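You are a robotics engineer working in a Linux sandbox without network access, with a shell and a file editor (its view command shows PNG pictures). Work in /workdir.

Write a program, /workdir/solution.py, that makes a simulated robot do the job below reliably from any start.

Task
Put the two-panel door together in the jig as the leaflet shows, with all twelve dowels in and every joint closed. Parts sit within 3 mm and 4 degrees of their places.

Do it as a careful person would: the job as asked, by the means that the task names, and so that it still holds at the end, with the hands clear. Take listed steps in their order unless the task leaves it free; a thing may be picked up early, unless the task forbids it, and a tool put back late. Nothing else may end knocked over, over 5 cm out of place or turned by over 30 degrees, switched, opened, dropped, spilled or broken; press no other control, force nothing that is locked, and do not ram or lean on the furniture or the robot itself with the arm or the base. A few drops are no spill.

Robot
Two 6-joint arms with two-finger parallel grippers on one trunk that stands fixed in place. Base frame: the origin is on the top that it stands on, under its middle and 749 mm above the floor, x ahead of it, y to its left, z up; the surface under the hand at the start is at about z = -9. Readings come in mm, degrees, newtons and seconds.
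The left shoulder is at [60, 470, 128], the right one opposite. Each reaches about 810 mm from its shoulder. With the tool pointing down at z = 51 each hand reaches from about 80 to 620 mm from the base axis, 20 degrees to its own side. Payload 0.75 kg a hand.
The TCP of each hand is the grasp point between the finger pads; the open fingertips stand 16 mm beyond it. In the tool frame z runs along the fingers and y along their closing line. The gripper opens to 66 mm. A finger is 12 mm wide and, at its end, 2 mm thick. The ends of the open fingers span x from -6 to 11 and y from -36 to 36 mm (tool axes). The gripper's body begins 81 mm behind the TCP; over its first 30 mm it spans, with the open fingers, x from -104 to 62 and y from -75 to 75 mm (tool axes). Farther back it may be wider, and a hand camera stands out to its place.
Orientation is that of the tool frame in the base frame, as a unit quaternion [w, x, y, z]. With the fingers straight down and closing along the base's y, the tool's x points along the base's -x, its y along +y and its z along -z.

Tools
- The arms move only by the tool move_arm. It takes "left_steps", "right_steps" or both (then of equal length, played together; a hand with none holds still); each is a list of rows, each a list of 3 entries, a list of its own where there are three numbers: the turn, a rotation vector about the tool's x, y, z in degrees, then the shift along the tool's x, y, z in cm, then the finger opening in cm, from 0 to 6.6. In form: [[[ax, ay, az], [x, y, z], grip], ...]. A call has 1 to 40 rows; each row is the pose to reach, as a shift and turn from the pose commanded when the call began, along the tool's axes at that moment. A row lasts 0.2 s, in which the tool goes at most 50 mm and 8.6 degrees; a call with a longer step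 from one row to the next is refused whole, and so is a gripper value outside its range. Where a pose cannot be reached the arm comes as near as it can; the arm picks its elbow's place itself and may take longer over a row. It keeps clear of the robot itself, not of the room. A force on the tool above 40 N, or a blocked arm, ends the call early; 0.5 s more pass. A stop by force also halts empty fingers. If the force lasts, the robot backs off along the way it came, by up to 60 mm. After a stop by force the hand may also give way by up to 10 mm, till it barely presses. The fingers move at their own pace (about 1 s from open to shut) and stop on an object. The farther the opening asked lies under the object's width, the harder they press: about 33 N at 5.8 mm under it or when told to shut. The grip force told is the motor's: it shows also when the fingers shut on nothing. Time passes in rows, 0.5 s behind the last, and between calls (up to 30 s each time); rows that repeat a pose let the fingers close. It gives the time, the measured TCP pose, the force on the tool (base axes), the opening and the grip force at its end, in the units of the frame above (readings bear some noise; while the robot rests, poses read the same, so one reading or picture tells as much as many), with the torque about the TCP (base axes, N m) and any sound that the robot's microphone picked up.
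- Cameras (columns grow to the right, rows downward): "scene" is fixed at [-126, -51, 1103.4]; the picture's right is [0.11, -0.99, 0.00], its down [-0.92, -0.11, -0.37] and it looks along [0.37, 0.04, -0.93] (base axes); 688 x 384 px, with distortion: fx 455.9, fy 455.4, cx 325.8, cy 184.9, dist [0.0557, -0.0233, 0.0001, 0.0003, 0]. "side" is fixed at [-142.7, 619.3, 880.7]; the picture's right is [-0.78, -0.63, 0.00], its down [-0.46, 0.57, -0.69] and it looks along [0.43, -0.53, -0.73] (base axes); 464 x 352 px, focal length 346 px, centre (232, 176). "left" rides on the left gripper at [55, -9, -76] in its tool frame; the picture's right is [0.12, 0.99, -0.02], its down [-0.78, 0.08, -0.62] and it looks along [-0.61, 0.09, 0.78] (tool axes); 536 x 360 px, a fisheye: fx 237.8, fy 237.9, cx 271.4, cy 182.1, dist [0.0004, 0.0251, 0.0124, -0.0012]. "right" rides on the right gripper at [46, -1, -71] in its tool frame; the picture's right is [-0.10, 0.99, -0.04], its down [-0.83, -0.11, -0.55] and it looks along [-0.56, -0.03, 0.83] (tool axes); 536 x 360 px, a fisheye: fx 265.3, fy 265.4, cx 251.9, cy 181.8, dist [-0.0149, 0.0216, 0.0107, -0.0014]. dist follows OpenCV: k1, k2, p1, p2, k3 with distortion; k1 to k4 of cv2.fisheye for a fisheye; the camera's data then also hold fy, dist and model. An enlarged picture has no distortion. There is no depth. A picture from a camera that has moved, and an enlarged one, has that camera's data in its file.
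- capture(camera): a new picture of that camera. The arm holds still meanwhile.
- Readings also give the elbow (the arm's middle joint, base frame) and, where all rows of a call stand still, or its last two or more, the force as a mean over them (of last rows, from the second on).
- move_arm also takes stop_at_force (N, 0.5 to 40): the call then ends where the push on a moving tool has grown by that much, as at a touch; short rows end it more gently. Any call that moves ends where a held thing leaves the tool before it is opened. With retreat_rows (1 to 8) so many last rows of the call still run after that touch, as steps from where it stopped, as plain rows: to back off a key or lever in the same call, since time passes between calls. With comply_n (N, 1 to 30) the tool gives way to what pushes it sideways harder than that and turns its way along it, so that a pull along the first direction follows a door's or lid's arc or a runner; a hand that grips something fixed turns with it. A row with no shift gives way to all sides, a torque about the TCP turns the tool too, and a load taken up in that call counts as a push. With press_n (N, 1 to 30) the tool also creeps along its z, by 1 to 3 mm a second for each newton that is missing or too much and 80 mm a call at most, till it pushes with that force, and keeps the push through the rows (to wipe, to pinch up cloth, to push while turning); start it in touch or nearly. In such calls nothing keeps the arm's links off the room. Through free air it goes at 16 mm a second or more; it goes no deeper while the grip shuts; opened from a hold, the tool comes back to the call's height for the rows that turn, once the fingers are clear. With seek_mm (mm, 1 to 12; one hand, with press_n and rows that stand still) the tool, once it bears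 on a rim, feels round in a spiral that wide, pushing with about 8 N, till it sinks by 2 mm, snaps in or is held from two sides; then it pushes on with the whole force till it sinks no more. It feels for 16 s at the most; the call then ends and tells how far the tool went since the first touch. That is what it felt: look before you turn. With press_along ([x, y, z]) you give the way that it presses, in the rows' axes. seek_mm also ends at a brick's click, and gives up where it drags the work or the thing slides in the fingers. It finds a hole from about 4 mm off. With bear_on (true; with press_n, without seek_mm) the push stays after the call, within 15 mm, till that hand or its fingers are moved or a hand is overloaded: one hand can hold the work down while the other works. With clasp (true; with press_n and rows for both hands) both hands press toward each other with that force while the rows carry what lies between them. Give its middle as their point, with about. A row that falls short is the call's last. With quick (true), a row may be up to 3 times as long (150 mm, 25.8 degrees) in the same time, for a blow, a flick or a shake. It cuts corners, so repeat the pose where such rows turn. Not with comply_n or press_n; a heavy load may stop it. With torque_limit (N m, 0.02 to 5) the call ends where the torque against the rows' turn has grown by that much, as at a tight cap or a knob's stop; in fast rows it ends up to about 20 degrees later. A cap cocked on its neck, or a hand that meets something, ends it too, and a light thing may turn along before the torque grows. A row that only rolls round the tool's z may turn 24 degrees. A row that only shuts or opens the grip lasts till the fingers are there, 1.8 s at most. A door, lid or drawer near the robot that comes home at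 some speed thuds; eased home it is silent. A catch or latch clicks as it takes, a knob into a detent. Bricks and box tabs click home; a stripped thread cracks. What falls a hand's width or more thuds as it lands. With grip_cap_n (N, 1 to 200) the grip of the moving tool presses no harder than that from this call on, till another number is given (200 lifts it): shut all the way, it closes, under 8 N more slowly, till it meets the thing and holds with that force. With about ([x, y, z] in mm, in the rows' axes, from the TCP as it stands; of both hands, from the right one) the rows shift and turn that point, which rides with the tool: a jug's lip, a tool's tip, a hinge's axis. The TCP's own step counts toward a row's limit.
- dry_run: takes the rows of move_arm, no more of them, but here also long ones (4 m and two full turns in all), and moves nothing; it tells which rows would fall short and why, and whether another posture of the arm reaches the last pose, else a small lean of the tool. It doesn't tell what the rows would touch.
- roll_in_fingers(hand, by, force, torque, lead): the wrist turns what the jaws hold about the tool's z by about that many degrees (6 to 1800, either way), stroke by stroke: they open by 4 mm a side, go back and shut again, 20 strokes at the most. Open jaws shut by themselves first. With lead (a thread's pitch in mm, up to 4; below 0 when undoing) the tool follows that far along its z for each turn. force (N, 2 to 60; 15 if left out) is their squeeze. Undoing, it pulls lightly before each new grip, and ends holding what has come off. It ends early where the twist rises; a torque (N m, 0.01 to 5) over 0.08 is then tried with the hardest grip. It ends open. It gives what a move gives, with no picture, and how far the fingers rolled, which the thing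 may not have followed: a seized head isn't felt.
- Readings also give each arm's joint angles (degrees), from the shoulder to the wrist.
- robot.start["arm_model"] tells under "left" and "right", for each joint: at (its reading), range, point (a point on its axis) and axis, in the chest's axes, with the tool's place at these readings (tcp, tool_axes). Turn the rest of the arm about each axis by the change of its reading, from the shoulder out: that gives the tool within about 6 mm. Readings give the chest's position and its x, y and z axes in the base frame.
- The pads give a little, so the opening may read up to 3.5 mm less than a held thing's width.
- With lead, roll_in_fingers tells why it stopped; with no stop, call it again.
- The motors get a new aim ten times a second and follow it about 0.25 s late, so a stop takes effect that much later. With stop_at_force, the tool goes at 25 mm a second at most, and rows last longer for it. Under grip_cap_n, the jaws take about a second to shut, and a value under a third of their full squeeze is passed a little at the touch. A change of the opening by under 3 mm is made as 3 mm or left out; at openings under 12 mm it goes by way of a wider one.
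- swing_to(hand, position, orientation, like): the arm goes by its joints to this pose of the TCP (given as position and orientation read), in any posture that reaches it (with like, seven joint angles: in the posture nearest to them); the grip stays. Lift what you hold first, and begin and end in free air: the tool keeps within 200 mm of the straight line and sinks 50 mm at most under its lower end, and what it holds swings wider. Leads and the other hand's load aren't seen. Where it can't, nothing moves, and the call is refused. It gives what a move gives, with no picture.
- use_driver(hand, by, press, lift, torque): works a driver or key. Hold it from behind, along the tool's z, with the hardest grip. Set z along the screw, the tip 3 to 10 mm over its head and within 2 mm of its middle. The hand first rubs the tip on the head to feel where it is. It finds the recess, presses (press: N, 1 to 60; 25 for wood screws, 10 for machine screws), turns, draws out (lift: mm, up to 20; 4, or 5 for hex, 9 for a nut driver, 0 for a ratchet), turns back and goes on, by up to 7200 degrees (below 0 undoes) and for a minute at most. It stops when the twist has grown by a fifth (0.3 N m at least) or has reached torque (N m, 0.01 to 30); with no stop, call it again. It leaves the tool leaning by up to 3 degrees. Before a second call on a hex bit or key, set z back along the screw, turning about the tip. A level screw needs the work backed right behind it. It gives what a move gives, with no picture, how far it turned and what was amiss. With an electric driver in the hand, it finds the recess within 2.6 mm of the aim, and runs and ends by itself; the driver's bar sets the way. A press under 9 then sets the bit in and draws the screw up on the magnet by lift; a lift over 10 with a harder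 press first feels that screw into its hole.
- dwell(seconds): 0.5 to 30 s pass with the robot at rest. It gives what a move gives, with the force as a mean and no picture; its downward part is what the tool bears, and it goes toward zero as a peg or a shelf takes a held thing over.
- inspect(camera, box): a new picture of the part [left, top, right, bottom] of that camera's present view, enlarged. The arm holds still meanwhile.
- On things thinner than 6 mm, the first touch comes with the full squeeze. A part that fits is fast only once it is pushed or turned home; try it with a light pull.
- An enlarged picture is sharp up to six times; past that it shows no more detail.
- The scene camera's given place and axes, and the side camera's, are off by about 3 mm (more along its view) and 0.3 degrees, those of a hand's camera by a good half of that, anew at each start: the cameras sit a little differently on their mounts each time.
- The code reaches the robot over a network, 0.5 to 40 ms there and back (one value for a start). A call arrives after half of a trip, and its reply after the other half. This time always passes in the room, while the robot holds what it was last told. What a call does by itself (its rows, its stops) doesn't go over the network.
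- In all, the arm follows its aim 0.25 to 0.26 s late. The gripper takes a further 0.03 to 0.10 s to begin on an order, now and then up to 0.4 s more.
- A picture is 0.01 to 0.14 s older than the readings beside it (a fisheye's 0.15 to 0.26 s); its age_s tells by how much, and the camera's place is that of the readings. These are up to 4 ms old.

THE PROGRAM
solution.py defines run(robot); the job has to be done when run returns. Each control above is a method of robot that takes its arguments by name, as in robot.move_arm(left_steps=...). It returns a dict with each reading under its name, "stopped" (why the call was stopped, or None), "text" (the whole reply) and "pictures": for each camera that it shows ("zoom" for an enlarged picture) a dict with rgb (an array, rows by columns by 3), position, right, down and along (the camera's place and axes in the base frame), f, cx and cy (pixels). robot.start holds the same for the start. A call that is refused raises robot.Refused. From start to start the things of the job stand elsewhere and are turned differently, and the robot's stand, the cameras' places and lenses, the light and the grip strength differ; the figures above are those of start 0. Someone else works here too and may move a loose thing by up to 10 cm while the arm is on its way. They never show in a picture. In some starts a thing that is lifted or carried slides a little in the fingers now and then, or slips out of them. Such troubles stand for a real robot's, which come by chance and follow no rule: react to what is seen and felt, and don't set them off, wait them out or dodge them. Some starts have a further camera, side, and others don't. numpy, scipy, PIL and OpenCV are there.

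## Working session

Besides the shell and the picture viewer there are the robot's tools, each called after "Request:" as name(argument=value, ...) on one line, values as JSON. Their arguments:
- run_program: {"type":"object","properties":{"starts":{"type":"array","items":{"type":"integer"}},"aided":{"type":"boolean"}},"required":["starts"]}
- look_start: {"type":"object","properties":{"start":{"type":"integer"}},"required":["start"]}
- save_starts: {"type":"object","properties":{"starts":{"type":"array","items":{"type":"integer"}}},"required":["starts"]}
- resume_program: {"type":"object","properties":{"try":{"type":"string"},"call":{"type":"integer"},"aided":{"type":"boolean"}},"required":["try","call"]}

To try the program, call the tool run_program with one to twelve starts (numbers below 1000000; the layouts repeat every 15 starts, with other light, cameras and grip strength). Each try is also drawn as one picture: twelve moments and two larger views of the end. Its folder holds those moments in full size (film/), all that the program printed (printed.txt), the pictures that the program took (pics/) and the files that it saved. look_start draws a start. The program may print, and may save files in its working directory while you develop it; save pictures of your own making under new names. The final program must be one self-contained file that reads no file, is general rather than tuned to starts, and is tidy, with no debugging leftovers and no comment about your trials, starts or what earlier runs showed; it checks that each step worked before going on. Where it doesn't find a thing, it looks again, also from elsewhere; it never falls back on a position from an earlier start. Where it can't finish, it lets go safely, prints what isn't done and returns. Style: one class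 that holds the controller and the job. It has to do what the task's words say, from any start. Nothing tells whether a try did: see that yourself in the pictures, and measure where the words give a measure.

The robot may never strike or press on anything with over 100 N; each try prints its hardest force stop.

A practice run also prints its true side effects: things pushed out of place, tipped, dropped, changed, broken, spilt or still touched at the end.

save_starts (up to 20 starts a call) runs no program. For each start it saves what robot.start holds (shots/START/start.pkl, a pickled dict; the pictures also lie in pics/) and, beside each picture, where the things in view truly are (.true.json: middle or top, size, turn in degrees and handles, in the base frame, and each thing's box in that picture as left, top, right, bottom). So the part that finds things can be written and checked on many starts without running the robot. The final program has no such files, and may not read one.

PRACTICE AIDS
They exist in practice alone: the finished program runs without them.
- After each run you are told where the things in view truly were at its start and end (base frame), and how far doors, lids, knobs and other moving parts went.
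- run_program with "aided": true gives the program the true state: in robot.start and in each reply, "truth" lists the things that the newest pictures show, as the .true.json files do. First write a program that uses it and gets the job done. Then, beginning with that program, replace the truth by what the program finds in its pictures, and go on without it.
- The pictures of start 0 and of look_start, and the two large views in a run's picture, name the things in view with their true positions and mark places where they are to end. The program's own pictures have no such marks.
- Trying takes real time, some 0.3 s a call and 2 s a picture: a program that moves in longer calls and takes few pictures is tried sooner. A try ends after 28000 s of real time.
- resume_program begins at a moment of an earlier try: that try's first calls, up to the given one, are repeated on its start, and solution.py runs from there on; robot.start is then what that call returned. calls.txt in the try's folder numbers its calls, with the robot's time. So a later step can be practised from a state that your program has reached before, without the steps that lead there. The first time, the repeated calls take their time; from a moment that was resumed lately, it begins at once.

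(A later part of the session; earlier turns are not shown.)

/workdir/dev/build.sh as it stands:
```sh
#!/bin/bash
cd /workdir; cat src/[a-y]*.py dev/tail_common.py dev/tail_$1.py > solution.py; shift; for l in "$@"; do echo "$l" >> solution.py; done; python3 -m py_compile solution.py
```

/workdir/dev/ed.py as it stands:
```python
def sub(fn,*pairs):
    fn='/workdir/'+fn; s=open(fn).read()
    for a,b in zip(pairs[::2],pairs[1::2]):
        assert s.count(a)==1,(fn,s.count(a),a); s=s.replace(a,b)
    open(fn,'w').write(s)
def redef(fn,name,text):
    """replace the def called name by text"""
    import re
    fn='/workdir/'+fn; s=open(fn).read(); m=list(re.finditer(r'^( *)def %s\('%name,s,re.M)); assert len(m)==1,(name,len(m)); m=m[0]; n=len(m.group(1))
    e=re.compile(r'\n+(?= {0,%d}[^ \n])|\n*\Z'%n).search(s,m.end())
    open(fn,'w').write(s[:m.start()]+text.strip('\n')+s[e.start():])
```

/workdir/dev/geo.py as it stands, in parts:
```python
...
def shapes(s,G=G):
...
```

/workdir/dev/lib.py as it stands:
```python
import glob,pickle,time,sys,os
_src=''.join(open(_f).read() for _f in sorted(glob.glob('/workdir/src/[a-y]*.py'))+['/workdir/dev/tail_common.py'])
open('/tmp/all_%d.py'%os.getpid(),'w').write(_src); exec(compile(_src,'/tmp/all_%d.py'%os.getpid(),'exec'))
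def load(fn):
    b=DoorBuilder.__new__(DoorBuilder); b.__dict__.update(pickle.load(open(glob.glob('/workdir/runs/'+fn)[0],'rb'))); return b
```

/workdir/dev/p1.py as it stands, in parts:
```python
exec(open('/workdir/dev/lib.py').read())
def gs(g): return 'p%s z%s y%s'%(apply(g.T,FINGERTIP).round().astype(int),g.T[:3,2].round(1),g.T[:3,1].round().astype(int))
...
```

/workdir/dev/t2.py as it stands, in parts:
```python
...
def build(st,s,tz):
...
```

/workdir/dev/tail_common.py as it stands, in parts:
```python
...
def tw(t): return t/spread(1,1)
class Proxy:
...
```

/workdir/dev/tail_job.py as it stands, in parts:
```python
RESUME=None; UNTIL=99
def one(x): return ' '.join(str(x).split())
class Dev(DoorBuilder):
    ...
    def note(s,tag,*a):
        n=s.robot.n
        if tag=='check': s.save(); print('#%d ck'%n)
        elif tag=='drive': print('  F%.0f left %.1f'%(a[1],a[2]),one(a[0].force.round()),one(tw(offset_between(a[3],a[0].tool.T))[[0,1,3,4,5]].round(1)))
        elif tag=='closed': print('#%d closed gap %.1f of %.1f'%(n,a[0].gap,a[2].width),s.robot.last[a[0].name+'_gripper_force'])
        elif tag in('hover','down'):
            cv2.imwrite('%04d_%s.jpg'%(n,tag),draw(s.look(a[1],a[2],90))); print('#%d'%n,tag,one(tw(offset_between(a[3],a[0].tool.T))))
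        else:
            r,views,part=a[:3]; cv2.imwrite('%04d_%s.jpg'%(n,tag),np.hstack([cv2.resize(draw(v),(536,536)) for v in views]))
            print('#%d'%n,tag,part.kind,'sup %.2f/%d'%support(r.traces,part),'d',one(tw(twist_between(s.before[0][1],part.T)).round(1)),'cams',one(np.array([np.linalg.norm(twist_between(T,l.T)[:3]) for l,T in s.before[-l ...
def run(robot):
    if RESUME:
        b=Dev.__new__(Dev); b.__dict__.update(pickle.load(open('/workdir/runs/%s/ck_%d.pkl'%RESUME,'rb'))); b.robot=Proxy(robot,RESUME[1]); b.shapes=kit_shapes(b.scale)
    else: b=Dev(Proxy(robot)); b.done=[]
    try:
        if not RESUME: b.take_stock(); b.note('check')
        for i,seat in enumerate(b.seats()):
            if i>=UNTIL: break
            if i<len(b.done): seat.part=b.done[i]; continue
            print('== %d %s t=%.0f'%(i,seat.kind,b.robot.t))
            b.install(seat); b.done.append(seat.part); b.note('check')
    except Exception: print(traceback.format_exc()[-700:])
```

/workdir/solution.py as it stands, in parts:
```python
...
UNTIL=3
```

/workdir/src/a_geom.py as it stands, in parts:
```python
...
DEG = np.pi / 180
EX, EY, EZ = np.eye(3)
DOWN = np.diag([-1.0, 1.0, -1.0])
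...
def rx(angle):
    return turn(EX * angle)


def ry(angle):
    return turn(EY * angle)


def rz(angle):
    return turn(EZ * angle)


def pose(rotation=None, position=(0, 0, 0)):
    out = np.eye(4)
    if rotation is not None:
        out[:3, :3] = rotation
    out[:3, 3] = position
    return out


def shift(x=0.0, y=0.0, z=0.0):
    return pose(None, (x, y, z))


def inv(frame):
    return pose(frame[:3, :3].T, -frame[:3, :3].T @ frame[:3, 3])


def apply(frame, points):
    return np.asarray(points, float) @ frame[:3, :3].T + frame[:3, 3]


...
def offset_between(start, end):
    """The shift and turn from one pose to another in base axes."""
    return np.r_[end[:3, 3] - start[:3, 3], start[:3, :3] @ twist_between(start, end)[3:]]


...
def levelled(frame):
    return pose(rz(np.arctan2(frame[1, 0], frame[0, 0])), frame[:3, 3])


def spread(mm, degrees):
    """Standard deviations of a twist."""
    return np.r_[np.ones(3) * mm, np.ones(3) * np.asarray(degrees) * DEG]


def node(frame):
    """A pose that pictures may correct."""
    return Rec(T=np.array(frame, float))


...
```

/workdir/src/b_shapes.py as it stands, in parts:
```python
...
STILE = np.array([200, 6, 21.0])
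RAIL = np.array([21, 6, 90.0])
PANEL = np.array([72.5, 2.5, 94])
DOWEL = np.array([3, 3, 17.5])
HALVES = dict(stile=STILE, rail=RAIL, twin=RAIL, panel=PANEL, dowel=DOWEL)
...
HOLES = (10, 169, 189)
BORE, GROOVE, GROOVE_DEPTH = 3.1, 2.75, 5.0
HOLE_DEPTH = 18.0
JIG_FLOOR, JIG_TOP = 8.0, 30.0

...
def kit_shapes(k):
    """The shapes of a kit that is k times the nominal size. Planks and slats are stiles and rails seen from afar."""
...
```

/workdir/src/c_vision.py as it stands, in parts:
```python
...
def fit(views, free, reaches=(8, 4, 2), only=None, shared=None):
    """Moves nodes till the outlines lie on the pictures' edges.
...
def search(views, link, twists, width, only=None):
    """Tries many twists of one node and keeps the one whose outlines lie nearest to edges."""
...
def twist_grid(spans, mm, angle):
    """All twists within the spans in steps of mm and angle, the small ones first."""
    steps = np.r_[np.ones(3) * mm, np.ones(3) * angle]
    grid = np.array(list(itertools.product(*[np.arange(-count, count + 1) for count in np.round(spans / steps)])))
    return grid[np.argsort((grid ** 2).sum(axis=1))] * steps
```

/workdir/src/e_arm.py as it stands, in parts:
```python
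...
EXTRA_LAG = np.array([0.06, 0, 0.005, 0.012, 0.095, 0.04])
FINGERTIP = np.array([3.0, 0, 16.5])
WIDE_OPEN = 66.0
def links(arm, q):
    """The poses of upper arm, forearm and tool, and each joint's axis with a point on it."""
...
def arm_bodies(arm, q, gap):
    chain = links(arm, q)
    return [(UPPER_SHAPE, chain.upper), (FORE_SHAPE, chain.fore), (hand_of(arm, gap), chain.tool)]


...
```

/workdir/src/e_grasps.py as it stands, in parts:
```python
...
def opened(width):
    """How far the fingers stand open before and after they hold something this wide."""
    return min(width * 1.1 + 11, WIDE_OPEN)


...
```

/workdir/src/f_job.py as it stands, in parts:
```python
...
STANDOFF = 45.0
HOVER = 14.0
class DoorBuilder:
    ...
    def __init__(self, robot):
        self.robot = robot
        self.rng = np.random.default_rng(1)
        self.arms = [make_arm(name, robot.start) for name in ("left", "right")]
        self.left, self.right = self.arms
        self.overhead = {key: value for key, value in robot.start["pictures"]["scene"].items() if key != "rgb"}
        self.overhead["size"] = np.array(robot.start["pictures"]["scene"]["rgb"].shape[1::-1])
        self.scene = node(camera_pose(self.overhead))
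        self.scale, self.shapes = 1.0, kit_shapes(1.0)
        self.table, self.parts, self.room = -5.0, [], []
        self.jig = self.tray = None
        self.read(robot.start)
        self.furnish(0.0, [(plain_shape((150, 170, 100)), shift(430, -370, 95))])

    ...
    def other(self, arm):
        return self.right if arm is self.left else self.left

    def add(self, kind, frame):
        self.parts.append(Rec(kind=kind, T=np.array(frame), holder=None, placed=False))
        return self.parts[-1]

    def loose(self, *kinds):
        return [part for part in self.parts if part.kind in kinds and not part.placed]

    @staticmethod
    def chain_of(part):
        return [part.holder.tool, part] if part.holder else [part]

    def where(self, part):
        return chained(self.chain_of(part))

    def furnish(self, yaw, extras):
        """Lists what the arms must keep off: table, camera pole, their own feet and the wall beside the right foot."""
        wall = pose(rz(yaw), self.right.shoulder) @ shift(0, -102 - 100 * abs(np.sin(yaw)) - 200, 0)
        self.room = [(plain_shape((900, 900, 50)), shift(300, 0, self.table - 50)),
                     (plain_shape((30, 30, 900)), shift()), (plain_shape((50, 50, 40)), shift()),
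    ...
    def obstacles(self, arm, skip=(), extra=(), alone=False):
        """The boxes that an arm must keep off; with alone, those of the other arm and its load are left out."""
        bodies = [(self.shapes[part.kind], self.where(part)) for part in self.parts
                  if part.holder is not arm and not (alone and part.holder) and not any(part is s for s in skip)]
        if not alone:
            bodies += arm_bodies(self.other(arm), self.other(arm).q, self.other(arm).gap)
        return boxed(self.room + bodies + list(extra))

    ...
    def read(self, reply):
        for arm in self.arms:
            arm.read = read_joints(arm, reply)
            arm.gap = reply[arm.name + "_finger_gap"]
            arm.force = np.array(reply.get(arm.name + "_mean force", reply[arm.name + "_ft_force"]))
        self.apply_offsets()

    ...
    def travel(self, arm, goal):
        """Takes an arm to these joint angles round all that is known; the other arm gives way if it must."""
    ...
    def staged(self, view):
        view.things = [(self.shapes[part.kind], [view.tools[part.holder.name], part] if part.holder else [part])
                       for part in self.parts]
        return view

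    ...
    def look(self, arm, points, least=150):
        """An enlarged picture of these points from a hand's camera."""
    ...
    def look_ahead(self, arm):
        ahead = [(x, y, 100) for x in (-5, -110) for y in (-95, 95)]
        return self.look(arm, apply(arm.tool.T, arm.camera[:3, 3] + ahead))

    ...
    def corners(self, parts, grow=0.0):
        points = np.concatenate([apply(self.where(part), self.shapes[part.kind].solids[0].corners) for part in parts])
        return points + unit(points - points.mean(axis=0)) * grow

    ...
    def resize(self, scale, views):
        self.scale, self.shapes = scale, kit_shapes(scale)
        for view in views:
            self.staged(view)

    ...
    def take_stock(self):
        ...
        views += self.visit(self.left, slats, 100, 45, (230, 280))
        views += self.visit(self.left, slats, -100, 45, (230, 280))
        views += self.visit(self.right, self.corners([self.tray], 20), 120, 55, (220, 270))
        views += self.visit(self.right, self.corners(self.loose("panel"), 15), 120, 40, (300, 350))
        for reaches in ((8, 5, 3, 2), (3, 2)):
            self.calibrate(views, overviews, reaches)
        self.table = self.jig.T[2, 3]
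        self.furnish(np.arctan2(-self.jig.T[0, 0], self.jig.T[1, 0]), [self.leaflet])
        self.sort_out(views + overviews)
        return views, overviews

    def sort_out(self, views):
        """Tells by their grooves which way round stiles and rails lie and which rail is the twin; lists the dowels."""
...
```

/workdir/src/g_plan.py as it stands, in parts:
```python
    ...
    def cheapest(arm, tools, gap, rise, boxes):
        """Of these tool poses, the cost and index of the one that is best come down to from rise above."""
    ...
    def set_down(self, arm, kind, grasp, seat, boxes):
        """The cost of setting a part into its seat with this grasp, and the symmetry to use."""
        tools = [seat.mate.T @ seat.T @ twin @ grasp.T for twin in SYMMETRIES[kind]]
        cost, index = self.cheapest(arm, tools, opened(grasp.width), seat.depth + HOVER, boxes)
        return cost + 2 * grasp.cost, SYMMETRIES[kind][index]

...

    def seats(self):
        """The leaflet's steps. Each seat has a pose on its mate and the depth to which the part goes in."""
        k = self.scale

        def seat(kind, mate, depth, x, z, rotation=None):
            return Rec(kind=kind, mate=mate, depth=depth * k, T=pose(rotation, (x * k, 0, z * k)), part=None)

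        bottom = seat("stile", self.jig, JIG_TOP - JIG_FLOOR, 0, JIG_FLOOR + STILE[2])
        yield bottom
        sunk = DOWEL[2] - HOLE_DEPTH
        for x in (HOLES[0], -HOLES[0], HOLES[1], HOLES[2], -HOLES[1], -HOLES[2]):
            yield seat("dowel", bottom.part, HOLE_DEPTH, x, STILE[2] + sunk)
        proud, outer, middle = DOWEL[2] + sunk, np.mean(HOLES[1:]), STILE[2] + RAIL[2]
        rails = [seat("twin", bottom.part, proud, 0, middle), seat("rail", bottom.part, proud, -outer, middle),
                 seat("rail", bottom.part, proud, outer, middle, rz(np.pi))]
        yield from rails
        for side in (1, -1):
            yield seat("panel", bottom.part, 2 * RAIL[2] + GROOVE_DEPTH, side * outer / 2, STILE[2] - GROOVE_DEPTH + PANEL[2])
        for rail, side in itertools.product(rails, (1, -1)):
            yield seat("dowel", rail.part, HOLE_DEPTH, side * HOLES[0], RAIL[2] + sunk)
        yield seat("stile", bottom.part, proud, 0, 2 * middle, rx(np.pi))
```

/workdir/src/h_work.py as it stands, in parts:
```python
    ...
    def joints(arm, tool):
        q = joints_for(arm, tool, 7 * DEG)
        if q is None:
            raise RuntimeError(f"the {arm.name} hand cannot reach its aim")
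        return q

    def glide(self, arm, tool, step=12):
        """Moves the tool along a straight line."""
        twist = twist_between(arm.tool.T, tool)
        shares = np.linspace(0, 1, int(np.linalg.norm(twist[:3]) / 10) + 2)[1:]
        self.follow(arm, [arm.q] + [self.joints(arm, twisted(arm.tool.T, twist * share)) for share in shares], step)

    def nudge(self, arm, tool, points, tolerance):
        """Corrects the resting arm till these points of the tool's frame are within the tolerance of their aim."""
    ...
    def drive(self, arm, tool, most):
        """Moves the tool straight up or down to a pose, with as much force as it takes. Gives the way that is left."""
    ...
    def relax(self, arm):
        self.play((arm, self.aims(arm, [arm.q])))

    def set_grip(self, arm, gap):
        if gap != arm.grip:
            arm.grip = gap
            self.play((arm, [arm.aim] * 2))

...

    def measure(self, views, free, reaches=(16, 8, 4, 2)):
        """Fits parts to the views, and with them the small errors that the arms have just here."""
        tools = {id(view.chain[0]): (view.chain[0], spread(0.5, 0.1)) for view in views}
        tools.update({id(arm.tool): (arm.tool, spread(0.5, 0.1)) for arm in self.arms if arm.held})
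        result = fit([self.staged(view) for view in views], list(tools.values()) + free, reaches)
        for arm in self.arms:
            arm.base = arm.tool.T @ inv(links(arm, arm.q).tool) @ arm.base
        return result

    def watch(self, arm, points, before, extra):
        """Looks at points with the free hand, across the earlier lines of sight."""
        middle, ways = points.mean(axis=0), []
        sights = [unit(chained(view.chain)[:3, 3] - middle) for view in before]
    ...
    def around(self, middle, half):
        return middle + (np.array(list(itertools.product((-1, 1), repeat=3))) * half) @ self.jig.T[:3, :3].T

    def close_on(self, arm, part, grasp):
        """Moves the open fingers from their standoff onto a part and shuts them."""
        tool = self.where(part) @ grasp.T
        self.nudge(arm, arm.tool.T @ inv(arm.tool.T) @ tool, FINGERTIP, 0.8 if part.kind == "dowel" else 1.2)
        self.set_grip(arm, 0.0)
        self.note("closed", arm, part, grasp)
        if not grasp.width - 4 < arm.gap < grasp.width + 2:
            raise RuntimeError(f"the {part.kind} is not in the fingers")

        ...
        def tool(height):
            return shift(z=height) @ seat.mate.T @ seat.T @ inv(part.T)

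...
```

```bash
cd /workdir/runs/014_start1 && head -26 printed.txt; ls *.jpg; python3 - <<'E'
import cv2,numpy as np,glob
rows=[np.hstack([cv2.resize(cv2.imread(f),None,fx=.7,fy=.7,interpolation=cv2.INTER_AREA) for f in fs]) for fs in (sorted(glob.glob('00*_pass.jpg'))+['0098_down.jpg'],sorted(glob.glob('00*_put.jpg')),['0157_put.jpg','0176_down.jpg'])]
w=min(r.shape[1] for r in rows); cv2.imwrite('/tmp/m.jpg',np.vstack([r[:,:w] for r in rows]))
E
```

```text
#46 ck
== 0 stile t=134
#51 pick stile sup 1.00/128 d [-0.3 0.1 -0. 0.1 -0. 0. ] cams [0.7] 
#55 closed gap 38.8 of 39.4 26.3
#56 ck
#61 pass stile sup 0.96/319 d [-0. -0.2 0.3 -0.6 0.3 0.5] cams [0.4 0.2] 
#64 closed gap 10.9 of 11.3 26.0
#66 ck
#73 put stile sup 0.96/493 d [-0.7 -0.3 0.7 0.1 0.1 0.3] cams [0.4 0.9 0.6] 
#86 hover [ 0.79 0.6 1.13 0.05 -0.15 -0.04]
  F2 left 21.7 [0. 0. 1.] [ 0.3 -1. -0.2 -0. 0.1]
  F2 left 16.4 [-1. 0. 1.] [ 0.4 -0.3 -0.1 0. 0. ]
  F2 left 10.9 [0. 0. 1.] [ 0.5 -0.3 -0.1 -0. -0.1]
  F2 left 5.1 [ 1. -0. 2.] [ 0.3 -0.2 -0. -0. -0.1]
  F2 left 3.2 [ 1. -3. 6.] [ 0.1 -0.7 -0.2 0.1 -0.2]
  F2 left 3.1 [ 1. -2. 10.] [ 0.2 -0.4 -0.1 -0. -0.1]
  F7 left 3.1 [-0. -3. 10.] [ 0.3 -0.5 0.1 0. -0.1]
  F12 left 3.1 [ 1. 1. 15.] [ 0.4 -0.6 0.1 0.1 0.1]
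  F17 left 3.1 [ 2. 3. 19.] [ 0.4 -0.6 0.1 0.1 0.1]
  F22 left 3.0 [ 3. 3. 23.] [ 0.4 -0.7 -0.1 -0.2 0.1]
#98 down [ 0.08 -0.52 -0.09 -0.11 -0.16 0.08]
#103 placed stile sup 0.99/365 d [ 0. 0.2 0.3 0.1 -0. -0.1] cams [0.2 0.2] [-0.5 0.1 0.2 -0.1 0.1 -0.1]
#103 ck
== 1 dowel t=233
#106 pick dowel sup 1.00/19 d [-0.1 -0.6 -0. 0. -0.3 -0. ] cams [1.2] 
#110 closed gap 4.1 of 5.6 25.6
0051_pick.jpg
0061_pass.jpg
0073_put.jpg
0086_hover.jpg
0098_down.jpg
0103_placed.jpg
0106_pick.jpg
0118_put.jpg
0125_hover.jpg
0137_down.jpg
0142_placed.jpg
0144_pick.jpg
0157_put.jpg
0164_hover.jpg
0176_down.jpg
0181_placed.jpg
```

View /tmp/m.jpg

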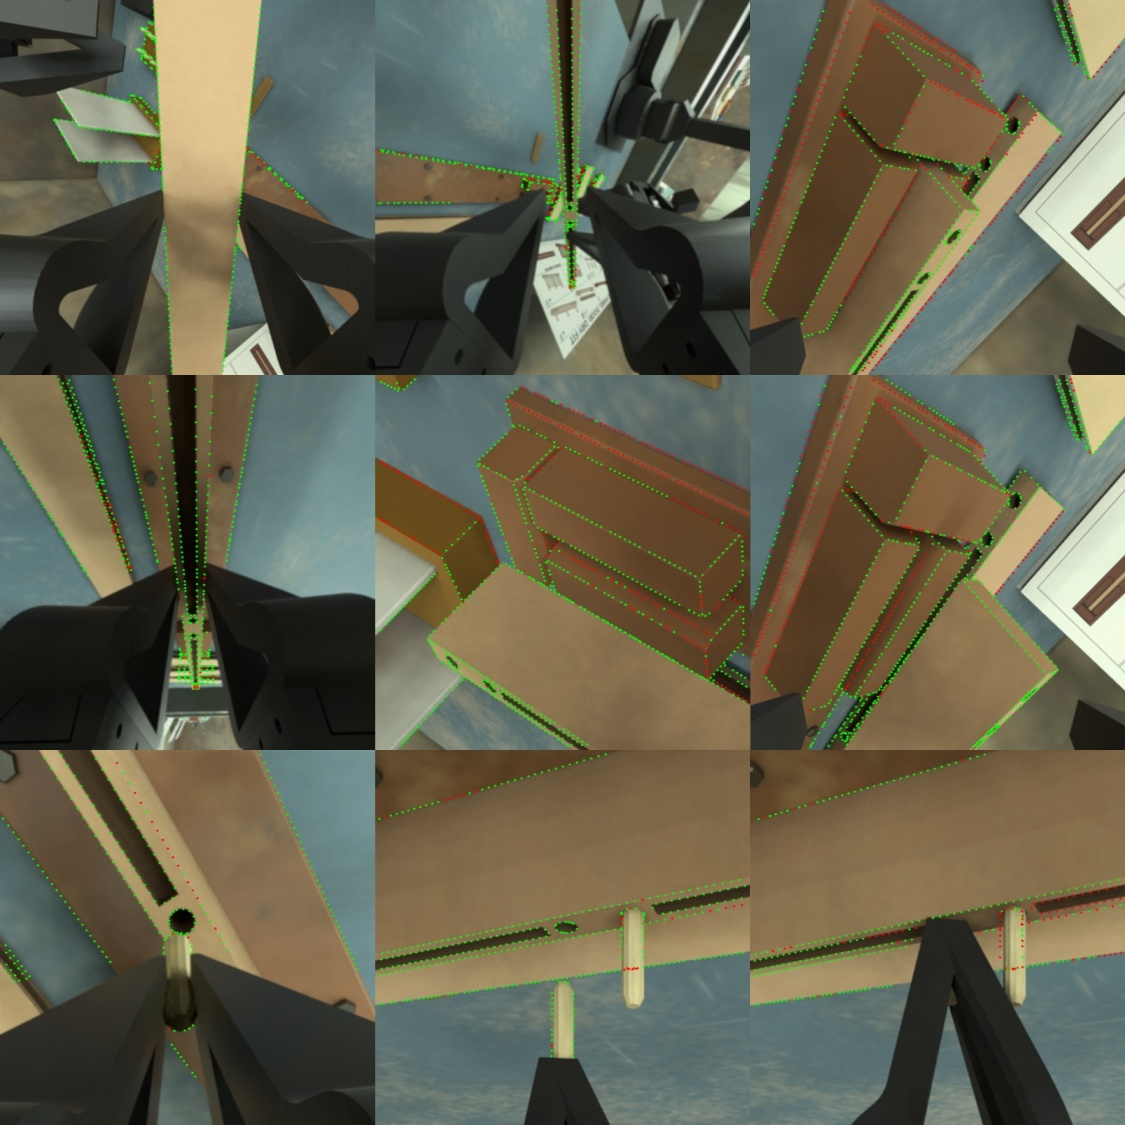

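```bash
cd /workdir
cat > /tmp/x.py <<'E'
def run(robot):
    b=Dev.__new__(Dev); b.__dict__.update(pickle.load(open('/workdir/runs/014_start1/ck_181.pkl','rb'))); b.robot=Proxy(robot,181)
    a=b.right; b.set_grip(a,0); st=b.done[0]; top=st.T[2,3]+21*b.scale
    print('gap',a.gap)
    for d in b.done[1:]:
        R=levelled(a.tool.T)[:3,:3]@rx(np.pi); T=pose(R,np.r_[d.T[:2,3],top]-R@FINGERTIP)
        b.glide(a,shift(z=40)@T); b.glide(a,shift(z=28)@T,5); b.nudge(a,shift(z=28)@T,FINGERTIP,.5)
        spot=b.around(np.r_[d.T[:2,3],top+15],20)
        b.note('hover',a,b.left,spot,T)
        b.drive(a,shift(z=10)@T,33)
        b.note('down',a,b.left,spot,T)
        b.relax(a); b.glide(a,shift(z=40)@T)
E
dev/build.sh job "$(cat /tmp/x.py)"
```

```text
(no output)
```

Request:
resume_program(try="014_start1", call=181, aided=true)

```text
start 1: the program ran to its end; ended at 352 s after 37 calls; force stops 0; side effects: none; picture: runs/015_start1/film.png
truly, at the start (base frame, mm): door stile middle [377.0, 22.0, 8.0], turned -98.0 degrees; door stile middle [199.0, 49.0, 8.0], turned -95.0 degrees; single-grooved rail middle [321.0, 267.0, 13.0], turned -103.0 degrees; twin-grooved rail middle [316.0, 354.0, 13.0], turned -92.0 degrees; single-grooved rail middle [334.0, 436.0, 13.0], turned -111.0 degrees; door panel middle [331.0, -344.0, 93.0], turned -95.0 degrees; door panel middle [396.0, -349.0, 93.0], turned -95.0 degrees; fluted dowel middle [201.0, -262.0, 21.0], turned -95.0 degrees; fluted dowel middle [199.0, -290.0, 21.0], turned -95.0 degrees; fluted dowel middle [197.0, -318.0, 21.0], turned -95.0 degrees; fluted dowel middle [194.0, -346.0, 21.0], turned -95.0 degrees; fluted dowel middle [192.0, -374.0, 21.0], turned -95.0 degrees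; fluted dowel middle [190.0, -402.0, 21.0], turned -95.0 degrees; fluted dowel middle [233.0, -265.0, 21.0], turned -95.0 degrees; fluted dowel middle [231.0, -293.0, 21.0], turned -95.0 degrees; fluted dowel middle [228.0, -321.0, 21.0], turned -95.0 degrees
truly, at the end (base frame, mm): door stile middle [377.0, 22.0, 8.0], turned -98.0 degrees; door stile middle [295.0, 6.0, 27.0], turned 85.0 degrees; single-grooved rail middle [321.0, 267.0, 13.0], turned -103.0 degrees; twin-grooved rail middle [316.0, 354.0, 13.0], turned -92.0 degrees; single-grooved rail middle [334.0, 436.0, 13.0], turned -111.0 degrees; door panel middle [331.0, -344.0, 93.0], turned -95.0 degrees; door panel middle [396.0, -349.0, 93.0], turned -95.0 degrees; fluted dowel middle [296.0, 15.0, 47.0], turned -93.0 degrees; fluted dowel middle [199.0, -290.0, 21.0], turned -95.0 degrees; fluted dowel middle [197.0, -318.0, 21.0], turned -95.0 degrees; fluted dowel middle [194.0, -346.0, 21.0], turned -95.0 degrees; fluted dowel middle [294.0, -3.0, 47.0], turned -109.0 degrees; fluted dowel middle [231.0, -293.0, 21.0], turned -95.0 degrees; fluted dowel middle [228.0, -321.0, 21.0], turned -95.0 degrees; fluted dowel middle [226.0, -349.0, 21.0], turned -95.0 degrees; fluted dowel middle [224.0, -377.0, 21.0], turned -95.0 degrees
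gap 0.0
#188 hover [ 0.51 0.14 28.02 0.02 0.05 -0.04]
  F2 left 12.2 [4. 6. 3.] [-0.1 -1. -0.3 -0.1 0. ]
  F2 left 12.1 [ 2. 2. 10.] [ 0.6 0.5 0.3 -0.2 -0.1]
  F7 left 12.1 [ 2. 4. 14.] [ 0.5 0.7 0.5 -0.2 -0.1]
  F12 left 11.7 [ 2. 4. 16.] [ 1. 0.5 0.5 -0.4 -0.1]
  F17 left 5.6 [ 3. 4. 18.] [ 0.3 -1. -0.2 -0. -0.1]
  F17 left 5.6 [ 2. 2. 24.] [ 0.3 -1. 0. -0.1 -0.1]
  F22 left 5.6 [ 2. -0. 28.] [ 0.3 -1. 0. -0.1 -0.1]
  F27 left 5.6 [ 3. 2. 33.] [ 0.4 -0.9 0.1 -0.1 -0.1]
  F32 left 5.6 [ 1. 2. 38.] [ 0.6 -0.8 0.1 -0.2 -0.1]
#198 down [ 0.55 -0.77 15.61 0.1 -0.2 -0.06]
#204 hover [ 0.13 -0.3 27.54 -0.1 -0.1 -0.21]
  F2 left 11.8 [-0. -0. 2.] [-0.5 -0.9 -0.3 -0. -0.1]
  F2 left 9.1 [ 2. 3. 11.] [ 0.1 0.1 0. -0.1 -0.1]
  F2 left 9.2 [ 0. 2. 12.] [ 0.4 0.1 0.2 -0.2 -0.1]
  F7 left 9.2 [ 2. 2. 15.] [ 0.3 0.2 0.4 -0. -0.1]
  F12 left 6.4 [ 1. 1. 15.] [ 0.6 -0.4 0.1 -0.2 -0.1]
  F12 left 5.7 [-2. -2. 17.] [ 0.6 -0.5 0.1 -0.1 -0.1]
  F17 left 5.8 [-1. -4. 23.] [ 0.6 -0.4 0.2 -0.2 -0.1]
  F22 left 5.8 [ 2. 1. 29.] [ 0.7 -0.5 0.3 -0.3 -0.1]
  F27 left 5.6 [ 4. 3. 35.] [ 0.5 -0.6 0.3 -0.2 -0.1]
  F32 left 5.6 [ 2. 4. 39.] [ 0.5 -0.6 0.3 -0.2 -0.1]
#215 down [ 0.52 -0.56 15.64 0.26 -0.18 -0.14]
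```

```bash
cd /workdir && python3 - <<'E'
exec(open('/workdir/dev/ed.py').read())
sub('src/e_arm.py','FINGERTIP = np.array([3.0, 0, 16.5])','FINGERTIP = np.array([3.0, 0, 16.0])')
redef('src/h_work.py','put','''
    def own_view(self, arm, part):
        return self.look(arm, self.around(self.where(part)[:3, 3] - 8 * EZ, [20, 20, 28]), 110) if part.kind == "dowel" else self.look_ahead(arm)

    def put(self, part, seat):
        arm, helper = part.holder, self.other(part.holder)
        twin = self.set_down(arm, part.kind, Rec(T=inv(part.T), width=part.width, cost=0), seat, self.obstacles(arm, alone=True))[1]
        part.T = part.T @ inv(twin)
        home = seat.mate.T @ seat.T

        def tool(height):
            return shift(z=height) @ seat.mate.T @ seat.T @ inv(part.T)

        self.travel(arm, self.joints(arm, tool(seat.depth + HOVER)))
        half = HALVES[part.kind] * self.scale
        mouth = home[:3, 3] + EZ * (seat.depth - half[2])
        ends = [mouth + home[:3, 0] * side * half[0] * 0.9 for side in (-1, 1)]
        path = arm_bodies(arm, self.joints(arm, tool(0)), arm.gap)
        views = [self.own_view(arm, part)]
        if part.kind == "stile":
            spots = [self.around(end + EZ * 5, [45, 10, 30]) for end in ends]
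        else:
            spots = [self.around(mouth + EZ * 10, [half[0] + 15, 10, 25])] * (1 if part.kind == "dowel" else 2)
        for spot in spots:
            views += self.watch(helper, spot, views, path)
        result = self.measure(views, [(part, spread([2, 0.5, 2], [1, 3, 1]))])
        self.note("put", result, views, part)
        points = apply(part.T @ inv(home), np.array(ends) - EZ * seat.depth)
        self.glide(arm, tool(seat.depth + 3), 5)
        self.nudge(arm, tool(seat.depth + 3), points, 0.5)
        self.note("hover", arm, helper, spots[-1], tool(seat.depth + 3))
        self.note("check")
        left = self.drive(arm, tool(0), 25)
        self.relax(arm)
        views = [self.own_view(arm, part), self.look(helper, spots[-1], 90)]
        search(views, part, twist_grid(spread([0, 0, 20], 0), 0.3, 1), 2)
        result = self.measure(views, [(part, spread([2, 0.5, 2], [1, 3, 1]))])
        self.note("in", result, views, part, inv(arm.tool.T) @ home)
        self.note("check")
        if self.where(part)[2, 3] - home[2, 3] > seat.depth - 5:
            raise RuntimeError("not in")
        part.T, part.holder, arm.held = self.where(part), None, None
        self.set_grip(arm, opened(part.width))
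        self.glide(arm, arm.tool.T @ shift(z=-STANDOFF))
        part.placed, seat.part = True, part
        if part.kind == "dowel" or part.T[2, 3] - home[2, 3] > 0.7:
            self.tamp(part, home, 0.0)
        self.note("placed", result, views, part, home)

    def tamping_pose(self, arms, point, skip):
        """The arm and tool pose that best set the shut fingertips on a point from above."""
        options = []
        for arm in arms:
            boxes = self.obstacles(arm, skip=skip, alone=not self.other(arm).held)
            for tilt in np.array([0, 10, -10, 20, -20, 30, -30, 40, -40]) * DEG:
                tip = FINGERTIP - EX * 4.5 * np.sign(tilt)
                tools = [pose(rz(yaw) @ DOWN @ ry(tilt), point) @ shift(*-tip) for yaw in np.arange(12) * np.pi / 6]
                cost, index = self.cheapest(arm, tools, 0, 25, boxes)
                options.append((cost + 2 * abs(tilt) + np.linalg.norm(arm.tool.T[:3, 3] - point) / 1500, arm, tools[index], tip))
        cost, arm, tool, tip = min(options, key=lambda option: option[0])
        if cost == np.inf:
            raise RuntimeError("no hand can press there")
        return arm, tool, tip

    def tamp(self, part, home, station):
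        top = np.array([station, 0, HALVES[part.kind][2] * self.scale * np.sign(home[2, 2])])
        point = apply(part.T, top)
        arm, tool, tip = self.tamping_pose(self.arms, point, [part])
        self.set_grip(arm, 0.0)
        self.travel(arm, self.joints(arm, shift(z=20) @ tool))
        self.glide(arm, shift(z=3) @ tool, 6)
        self.nudge(arm, shift(z=3) @ tool, tip, 0.8)
        floor = shift(z=apply(home, top)[2] - point[2]) @ tool
        left = self.drive(arm, shift(z=-1.5) @ floor, 30) - 1.5
        part.T = shift(z=left) @ home
        self.glide(arm, shift(z=30) @ tool)
''')
sub('src/h_work.py','self.nudge(arm, arm.tool.T @ inv(arm.tool.T) @ tool, FINGERTIP','self.nudge(arm, tool, FINGERTIP')
sub('dev/tail_job.py',"""print('  F%.0f left %.1f'%(a[1],a[2]),one(a[0].force.round()),one(tw(offset_between(a[3],a[0].tool.T))[[0,1,3,4,5]].round(1)))""","""print('%.0f/%.0f:%.1f'%(a[1],a[0].force[2],a[2]),end=' ')""",
"print('#%d ck'%n)","print('ck%d'%n,end=' ')")
import pickle
exec(open('/workdir/dev/lib.py').read())
E
dev/build.sh job "RESUME=('014_start1',103)" UNTIL=8
```

```text
(no output)
```

Request:
resume_program(try="014_start1", call=103, aided=true)

```text
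start 1: the program ran to its end; ended at 274 s after 38 calls; force stops 0; side effects: the hand isn't clear of pd dowel0; picture: runs/016_start1/film.png
truly, at the start (base frame, mm): door stile middle [377.0, 22.0, 8.0], turned -98.0 degrees; door stile middle [199.0, 49.0, 8.0], turned -95.0 degrees; single-grooved rail middle [321.0, 267.0, 13.0], turned -103.0 degrees; twin-grooved rail middle [316.0, 354.0, 13.0], turned -92.0 degrees; single-grooved rail middle [334.0, 436.0, 13.0], turned -111.0 degrees; door panel middle [331.0, -344.0, 93.0], turned -95.0 degrees; door panel middle [396.0, -349.0, 93.0], turned -95.0 degrees; fluted dowel middle [201.0, -262.0, 21.0], turned -95.0 degrees; fluted dowel middle [199.0, -290.0, 21.0], turned -95.0 degrees; fluted dowel middle [197.0, -318.0, 21.0], turned -95.0 degrees; fluted dowel middle [194.0, -346.0, 21.0], turned -95.0 degrees; fluted dowel middle [192.0, -374.0, 21.0], turned -95.0 degrees; fluted dowel middle [190.0, -402.0, 21.0], turned -95.0 degrees; fluted dowel middle [233.0, -265.0, 21.0], turned -95.0 degrees; fluted dowel middle [231.0, -293.0, 21.0], turned -95.0 degrees; fluted dowel middle [228.0, -321.0, 21.0], turned -95.0 degrees
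truly, at the end (base frame, mm): door stile middle [377.0, 22.0, 8.0], turned -98.0 degrees; door stile middle [295.0, 5.0, 27.0], turned 85.0 degrees; single-grooved rail middle [321.0, 267.0, 13.0], turned -103.0 degrees; twin-grooved rail middle [316.0, 354.0, 13.0], turned -92.0 degrees; single-grooved rail middle [334.0, 436.0, 13.0], turned -111.0 degrees; door panel middle [331.0, -344.0, 93.0], turned -95.0 degrees; door panel middle [396.0, -349.0, 93.0], turned -95.0 degrees; fluted dowel middle [296.0, 15.0, 58.0], turned -121.0 degrees; fluted dowel middle [199.0, -290.0, 21.0], turned -95.0 degrees; fluted dowel middle [197.0, -318.0, 21.0], turned -95.0 degrees; fluted dowel middle [194.0, -346.0, 21.0], turned -95.0 degrees; fluted dowel middle [233.0, -265.0, 21.0], turned -95.0 degrees; fluted dowel middle [231.0, -293.0, 21.0], turned -95.0 degrees; fluted dowel middle [228.0, -321.0, 21.0], turned -95.0 degrees; fluted dowel middle [226.0, -349.0, 21.0], turned -95.0 degrees; fluted dowel middle [224.0, -377.0, 21.0], turned -95.0 degrees
== 1 dowel t=0
#106 pick dowel sup 1.00/18 d [-0.3 0. 0.3 0.2 0.3 0. ] cams [1.2] 
#110 closed gap 4.1 of 5.6 25.9
2/-3:10.8 2/-4:4.8 2/-2:-2.2 ck114 #118 put dowel sup 0.59/24 d [ 0.4 0. 0.5 -1.1 -0.8 -0. ] cams [0.8 0.6] 
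#127 hover [-0.38 0.55 0.2 0.07 -0.04 -0.07]
ck128 2/-1:15.9 2/11:13.9 2/9:13.9 7/11:13.6 12/14:10.7 12/15:6.4 12/15:2.5 12/14:-0.9 #139 in dowel sup 0.00/0 d [0. 0. 0. 0. 0. 0.] cams [0.2 0.3] [ 1. -0.3 -20.9 -0.2 -0.3 0.1]
ck139 Traceback (most recent call last):
  File "solution.py", line 1671, in run
    b.install(seat); b.done.append(seat.part); b.note('check')
    ~~~~~~~~~^^^^^^
  File "solution.py", line 1607, in install
    return self.put(part, seat)
           ~~~~~~~~^^^^^^^^^^^^
  File "solution.py", line 1567, in put
    self.tamp(part, home, 0.0)
    ~~~~~~~~~^^^^^^^^^^^^^^^^^
  File "solution.py", line 1588, in tamp
    arm, tool, tip = self.tamping_pose(self.arms, point, [part])
                     ~~~~~~~~~~~~~~~~~^^^^^^^^^^^^^^^^^^^^^^^^^^
  File "solution.py", line 1582, in tamping_pose
    raise RuntimeError("no hand can press there")
RuntimeError: no hand can press there
```

```bash
cd /workdir && python3 - <<'E'
exec(open('/workdir/dev/ed.py').read())
sub('src/f_job.py','''    @staticmethod
    def chain_of(part):
        return [part.holder.tool, part] if part.holder else [part]
''','''    def chain_of(self, part, tools=None):
        """A part's pose is given in the hand that holds it, in the door once it is placed, else in the base frame."""
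        if part.holder:
            return [tools[part.holder.name] if tools else part.holder.tool, part]
        return [self.door, part] if part.placed else [part]
''','''        view.things = [(self.shapes[part.kind], [view.tools[part.holder.name], part] if part.holder else [part])
                       for part in self.parts]
''','''        view.things = [(self.shapes[part.kind], self.chain_of(part, view.tools)) for part in self.parts]
''','self.jig = self.tray = None','self.jig = self.tray = self.door = None',
'''        self.sort_out(views + overviews)
''','''        self.sort_out(views + overviews)
        self.door = node(self.jig.T @ shift(z=JIG_FLOOR * self.scale))
''')
sub('src/b_shapes.py','HOLE_DEPTH = 18.0\n','')
sub('src/g_plan.py','seat.mate.T @ seat.T @ twin','self.door.T @ seat.T @ twin')
redef('src/g_plan.py','seats','''
    def seats(self):
        """The leaflet's steps. Each seat has a pose in the door and the depth to which its part goes in."""
        outer, rail, pin = np.mean(HOLES[1:]), 2 * STILE[2] + RAIL[2], DOWEL[2]
        holes = (HOLES[0], -HOLES[0], HOLES[2], HOLES[1], -HOLES[1], -HOLES[2])
        steps = [("stile", 0, STILE[2], JIG_TOP - JIG_FLOOR, None)]
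        steps += [("dowel", x, rail - RAIL[2], pin, None) for x in holes]
        steps += [("twin", 0, rail, pin, None), ("rail", -outer, rail, pin, None), ("rail", outer, rail, pin, rz(np.pi))]
        steps += [("panel", x, rail - RAIL[2] - GROOVE_DEPTH + PANEL[2], 2 * RAIL[2] + GROOVE_DEPTH, None)
                  for x in (outer / 2, -outer / 2)]
        steps += [("dowel", x, rail + RAIL[2], pin, None) for x in holes]
        steps += [("stile", 0, 2 * rail - STILE[2], pin, rx(np.pi))]
        return [Rec(kind=kind, T=pose(rotation, np.array([x, 0, z]) * self.scale), depth=depth * self.scale, part=None)
                for kind, x, z, depth, rotation in steps]
''')
redef('src/h_work.py','measure','''
    def measure(self, views, free, reaches=(16, 8, 4, 2)):
        """Fits parts to the views, and with them the door's lean and the small errors that the arms have just here."""
        tools = [view.chain[0] for view in views] + [arm.tool for arm in self.arms if arm.held]
        free = list({id(tool): (tool, spread(0.7, 0.12)) for tool in tools}.values()) + free
        if any(part.placed for part in self.parts):
            free.append((self.door, spread([0.5, 0.2, 0.1], [0.3, 0.02, 0.04])))
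        result = fit([self.staged(view) for view in views], free, reaches)
        for arm in self.arms:
            arm.base = arm.tool.T @ inv(links(arm, arm.q).tool) @ arm.base
        return result
''')
redef('src/h_work.py','put','''
    def put(self, part, seat):
        arm, helper = part.holder, self.other(part.holder)
        twin = self.set_down(arm, part.kind, Rec(T=inv(part.T), width=part.width, cost=0), seat, self.obstacles(arm, alone=True))[1]
        part.T = part.T @ inv(twin)
        home = self.door.T @ seat.T

        def tool(height):
            return shift(z=height) @ self.door.T @ seat.T @ inv(part.T)

        self.travel(arm, self.joints(arm, tool(seat.depth + HOVER)))
        half = HALVES[part.kind] * self.scale
        mouth = home[:3, 3] + EZ * (seat.depth - half[2])
        ends = [mouth + home[:3, 0] * side * half[0] * 0.9 for side in (-1, 1)]
        path = arm_bodies(arm, self.joints(arm, tool(0)), arm.gap)
        views = [self.own_view(arm, part)]
        if part.kind == "stile":
            spots = [self.around(end + EZ * 5, [45, 10, 30]) for end in ends]
        else:
            spots = [self.around(mouth + EZ * 10, [half[0] + 15, 10, 25])] * (1 if part.kind == "dowel" else 2)
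        for spot in spots:
            views += self.watch(helper, spot, views, path)
        result = self.measure(views, [(part, spread([2, 0.5, 2], [1, 3, 1]))])
        self.note("put", result, views, part)
        points = apply(part.T @ inv(home), np.array(ends) - EZ * seat.depth)
        self.glide(arm, tool(seat.depth + 3), 5)
        self.nudge(arm, tool(seat.depth + 3), points, 0.6)
        self.note("hover", arm, helper, spots[-1], tool(seat.depth + 3))
        if self.drive(arm, tool(seat.depth - 5), 2) > 3.7:
            raise RuntimeError("not in")
        loose = seat.depth > DOWEL[2] * self.scale + 1
        if part.kind == "panel":
            self.glide(arm, tool(8), 6)
        self.drive(arm, tool(-1 if loose else seat.depth - 8), 7 if loose else 17)
        self.relax(arm)
        self.note("down", arm, helper, spots[-1], tool(0))
        part.T, part.holder, arm.held = inv(self.door.T) @ self.where(part), None, None
        part.placed, seat.part = True, part
        self.set_grip(arm, opened(part.width))
        self.glide(arm, shift(z=25) @ arm.tool.T if part.kind == "dowel" else arm.tool.T @ shift(z=-STANDOFF))
        views = [self.own_view(arm, part), self.look(helper, self.corners([part], 20), 90)]
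        result = self.measure(views, [(part, spread([1, 1, 2], 1))])
        self.note("placed", result, views, part, seat.T)
        self.note("check")
        if part.T[2, 3] - seat.T[2, 3] > 0.7:
            self.tamp(part, seat, 0.0)
''')
sub('src/h_work.py','def tamp(self, part, home, station):\n','def tamp(self, part, seat, station):\n        home = self.door.T @ seat.T\n','point = apply(part.T, top)','point = apply(self.where(part), top)','part.T = shift(z=left) @ home','part.T = shift(z=left * (left > 1)) @ seat.T')
sub('dev/tail_job.py',"b.shapes=kit_shapes(b.scale)","b.shapes=kit_shapes(b.scale); FIX(b)","UNTIL=99","UNTIL=99; FIX=lambda b:0","[-700:]","[-300:]")
E
cat > /tmp/x.py <<'E'
def FIX(b):
    b.door=node(b.jig.T@shift(z=JIG_FLOOR*b.scale)); b.done[0].T=shift(z=21*b.scale)
E
dev/build.sh job "RESUME=('014_start1',103)" UNTIL=8 "$(cat /tmp/x.py)"
```

```text
(no output)
```

Request:
resume_program(try="014_start1", call=103, aided=true)

```text
start 1: the program ran to its end; ended at 696 s after 327 calls; force stops 0; side effects: none; picture: runs/017_start1/film.png
truly, at the start (base frame, mm): door stile middle [377.0, 22.0, 8.0], turned -98.0 degrees; door stile middle [199.0, 49.0, 8.0], turned -95.0 degrees; single-grooved rail middle [321.0, 267.0, 13.0], turned -103.0 degrees; twin-grooved rail middle [316.0, 354.0, 13.0], turned -92.0 degrees; single-grooved rail middle [334.0, 436.0, 13.0], turned -111.0 degrees; door panel middle [331.0, -344.0, 93.0], turned -95.0 degrees; door panel middle [396.0, -349.0, 93.0], turned -95.0 degrees; fluted dowel middle [201.0, -262.0, 21.0], turned -95.0 degrees; fluted dowel middle [199.0, -290.0, 21.0], turned -95.0 degrees; fluted dowel middle [197.0, -318.0, 21.0], turned -95.0 degrees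; fluted dowel middle [194.0, -346.0, 21.0], turned -95.0 degrees; fluted dowel middle [192.0, -374.0, 21.0], turned -95.0 degrees; fluted dowel middle [190.0, -402.0, 21.0], turned -95.0 degrees; fluted dowel middle [233.0, -265.0, 21.0], turned -95.0 degrees; fluted dowel middle [231.0, -293.0, 21.0], turned -95.0 degrees; fluted dowel middle [228.0, -321.0, 21.0], turned -95.0 degrees
truly, at the end (base frame, mm): door stile middle [377.0, 22.0, 8.0], turned -98.0 degrees; door stile middle [295.0, 5.0, 27.0], turned 85.0 degrees; single-grooved rail middle [321.0, 267.0, 13.0], turned -103.0 degrees; twin-grooved rail middle [295.0, 5.0, 131.0], turned -94.0 degrees; single-grooved rail middle [334.0, 436.0, 13.0], turned -111.0 degrees; door panel middle [331.0, -344.0, 93.0], turned -95.0 degrees; door panel middle [396.0, -349.0, 93.0], turned -95.0 degrees; fluted dowel middle [310.0, 182.0, 47.0], turned 0.0 degrees; fluted dowel middle [282.0, -152.0, 47.0], turned -125.0 degrees; fluted dowel middle [308.0, 163.0, 47.0], turned 85.0 degrees; fluted dowel middle [280.0, -171.0, 47.0], turned -95.0 degrees
3 d [-0.9 0.3 0. -0.1 0.4 0. ] cams [0.8 0.7] 
#229 hover [ 0.49 -0.08 0.85 -0.07 -0.07 -0.11]
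2/3:4.1 2/5:3.2 2/7:5.0 7/9:4.3 12/15:0.8 12/13:0.8 17/17:-0.0 #238 down [-1.3 -1.87 7.97 -0.94 0.1 -0.14]
#243 placed dowel sup 0.69/49 d [ 0.3 0.3 -0.8 -0.1 -0.3 -0. ] cams [0.9 0.4] [-2.1 1.4 7.1 -0.1 0.7 -0.1]
ck243 2/11:11.5 7/15:11.3 12/22:11.2 17/24:10.5 22/28:10.2 27/25:2.4 27/36:2.4 ck255 == 4 dowel t=426
#258 pick dowel sup 0.86/6 d [-0.5 0.1 0. 0.1 0. -0.1] cams [1.2] 
#264 closed gap 4.1 of 5.6 25.6
2/-4:10.4 2/-3:4.2 2/-3:-1.7 ck268 #275 put dowel sup 0.95/40 d [-0.5 -0.2 0.8 -0.2 -1.2 0. ] cams [1. 0.6] 
#281 hover [ 0.1 0.1 -0.29 0.04 0.05 0.02]
2/3:3.5 2/3:3.5 2/4:6.2 7/10:2.1 7/7:-1.0 #288 down [ 0.22 0.46 7.34 0.19 -0.03 -0.05]
#293 placed dowel sup 0.95/39 d [-0.4 0. -0.2 0.4 1.8 0.5] cams [0.5 0.3] [ 0.1 -0.2 7.1 0.4 1.6 0.5]
ck293 2/8:9.3 2/9:9.3 7/13:7.9 12/13:3.6 12/18:2.1 17/24:2.0 22/28:2.0 27/37:1.9 ck307 == 5 dowel t=508
#310 pick dowel sup 1.00/13 d [-1.7 -0. 0. 0.2 0.4 -0. ] cams [1.6] 
#314 closed gap 4.1 of 5.6 25.6
2/-4:10.3 2/-3:4.0 2/-4:-1.7 ck318 #323 put dowel sup 0.97/34 d [ 0.1 0. 1.3 -0.4 -0.6 -0. ] cams [0.6 0.7] 
#326 hover [-0.16 0.23 -0.15 -0.1 0.06 0.01]
2/2:3.0 2/6:2.2 2/9:3.8 7/14:1.0 7/10:1.0 12/14:-1.0 #334 down [ 0.33 0.04 7.43 -0.07 0.03 0.12]
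#339 placed dowel sup 0.94/44 d [0.1 0.1 0. 0.5 0.8 0. ] cams [0.5 0.2] [ 0.1 -0.2 7.4 0.5 0.8 0.1]
ck339 2/5:9.4 2/11:9.3 7/14:8.6 12/15:4.1 12/20:2.2 12/20:2.2 17/26:2.3 22/27:2.3 27/31:2.3 ck352 == 6 dowel t=568
#355 pick dowel sup 1.00/13 d [-0.4 0. -0.1 0. -0.2 0. ] cams [1.] 
#360 closed gap 4.1 of 5.6 26.3
2/-4:9.9 2/-3:3.6 2/-4:-2.0 ck364 #369 put dowel sup 0.89/39 d [ 0.1 0.2 -1. -0.1 -0.6 0. ] cams [1. 1.5] 
#373 hover [-0.12 0.13 0.25 -0. -0.01 0.19]
2/3:3.6 2/8:1.2 2/9:1.2 2/10:4.2 7/13:2.9 12/14:-0.4 #381 down [ 0.07 1.28 7.51 0.37 -0.07 -0.01]
#386 placed dowel sup 0.87/45 d [-0.4 -0.1 1.7 0.6 1.8 0.1] cams [0.7 0.7] [ 1. -0.1 9.1 0.5 1.4 0.1]
ck386 2/14:11.9 7/17:11.9 12/21:11.8 17/25:11.7 22/20:3.9 22/30:2.0 22/31:2.0 27/35:1.9 ck400 == 7 twin t=644
#403 pick twin sup 1.00/105 d [-0.2 0.4 -0.5 0.2 -0. -0.1] cams [0.5] 
#406 closed gap 38.8 of 39.4 26.4
ck407 #415 put twin sup 0.89/275 d [ 0.1 -0.1 1.2 -0.3 -0. -0.9] cams [1.1 0.9 0.8] 
#420 hover [-0.23 0.19 -1.05 0. 0. 0.1 ]
2/0:0.8 2/3:-0.7 2/2:-2.3 #425 down [ 0.21 -0.25 6.15 -0.02 0.26 -0.06]
#430 placed twin sup 0.98/325 d [-0.1 0. -5.8 0.1 0.2 0.5] cams [0.5 0.5] [-0.3 -0.2 0.3 0.3 0.2 0.4]
ck430 ck430
```

```bash
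cd /workdir && dev/build.sh job "RESUME=('017_start1',430)" UNTIL=19
```

```text
(no output)
```

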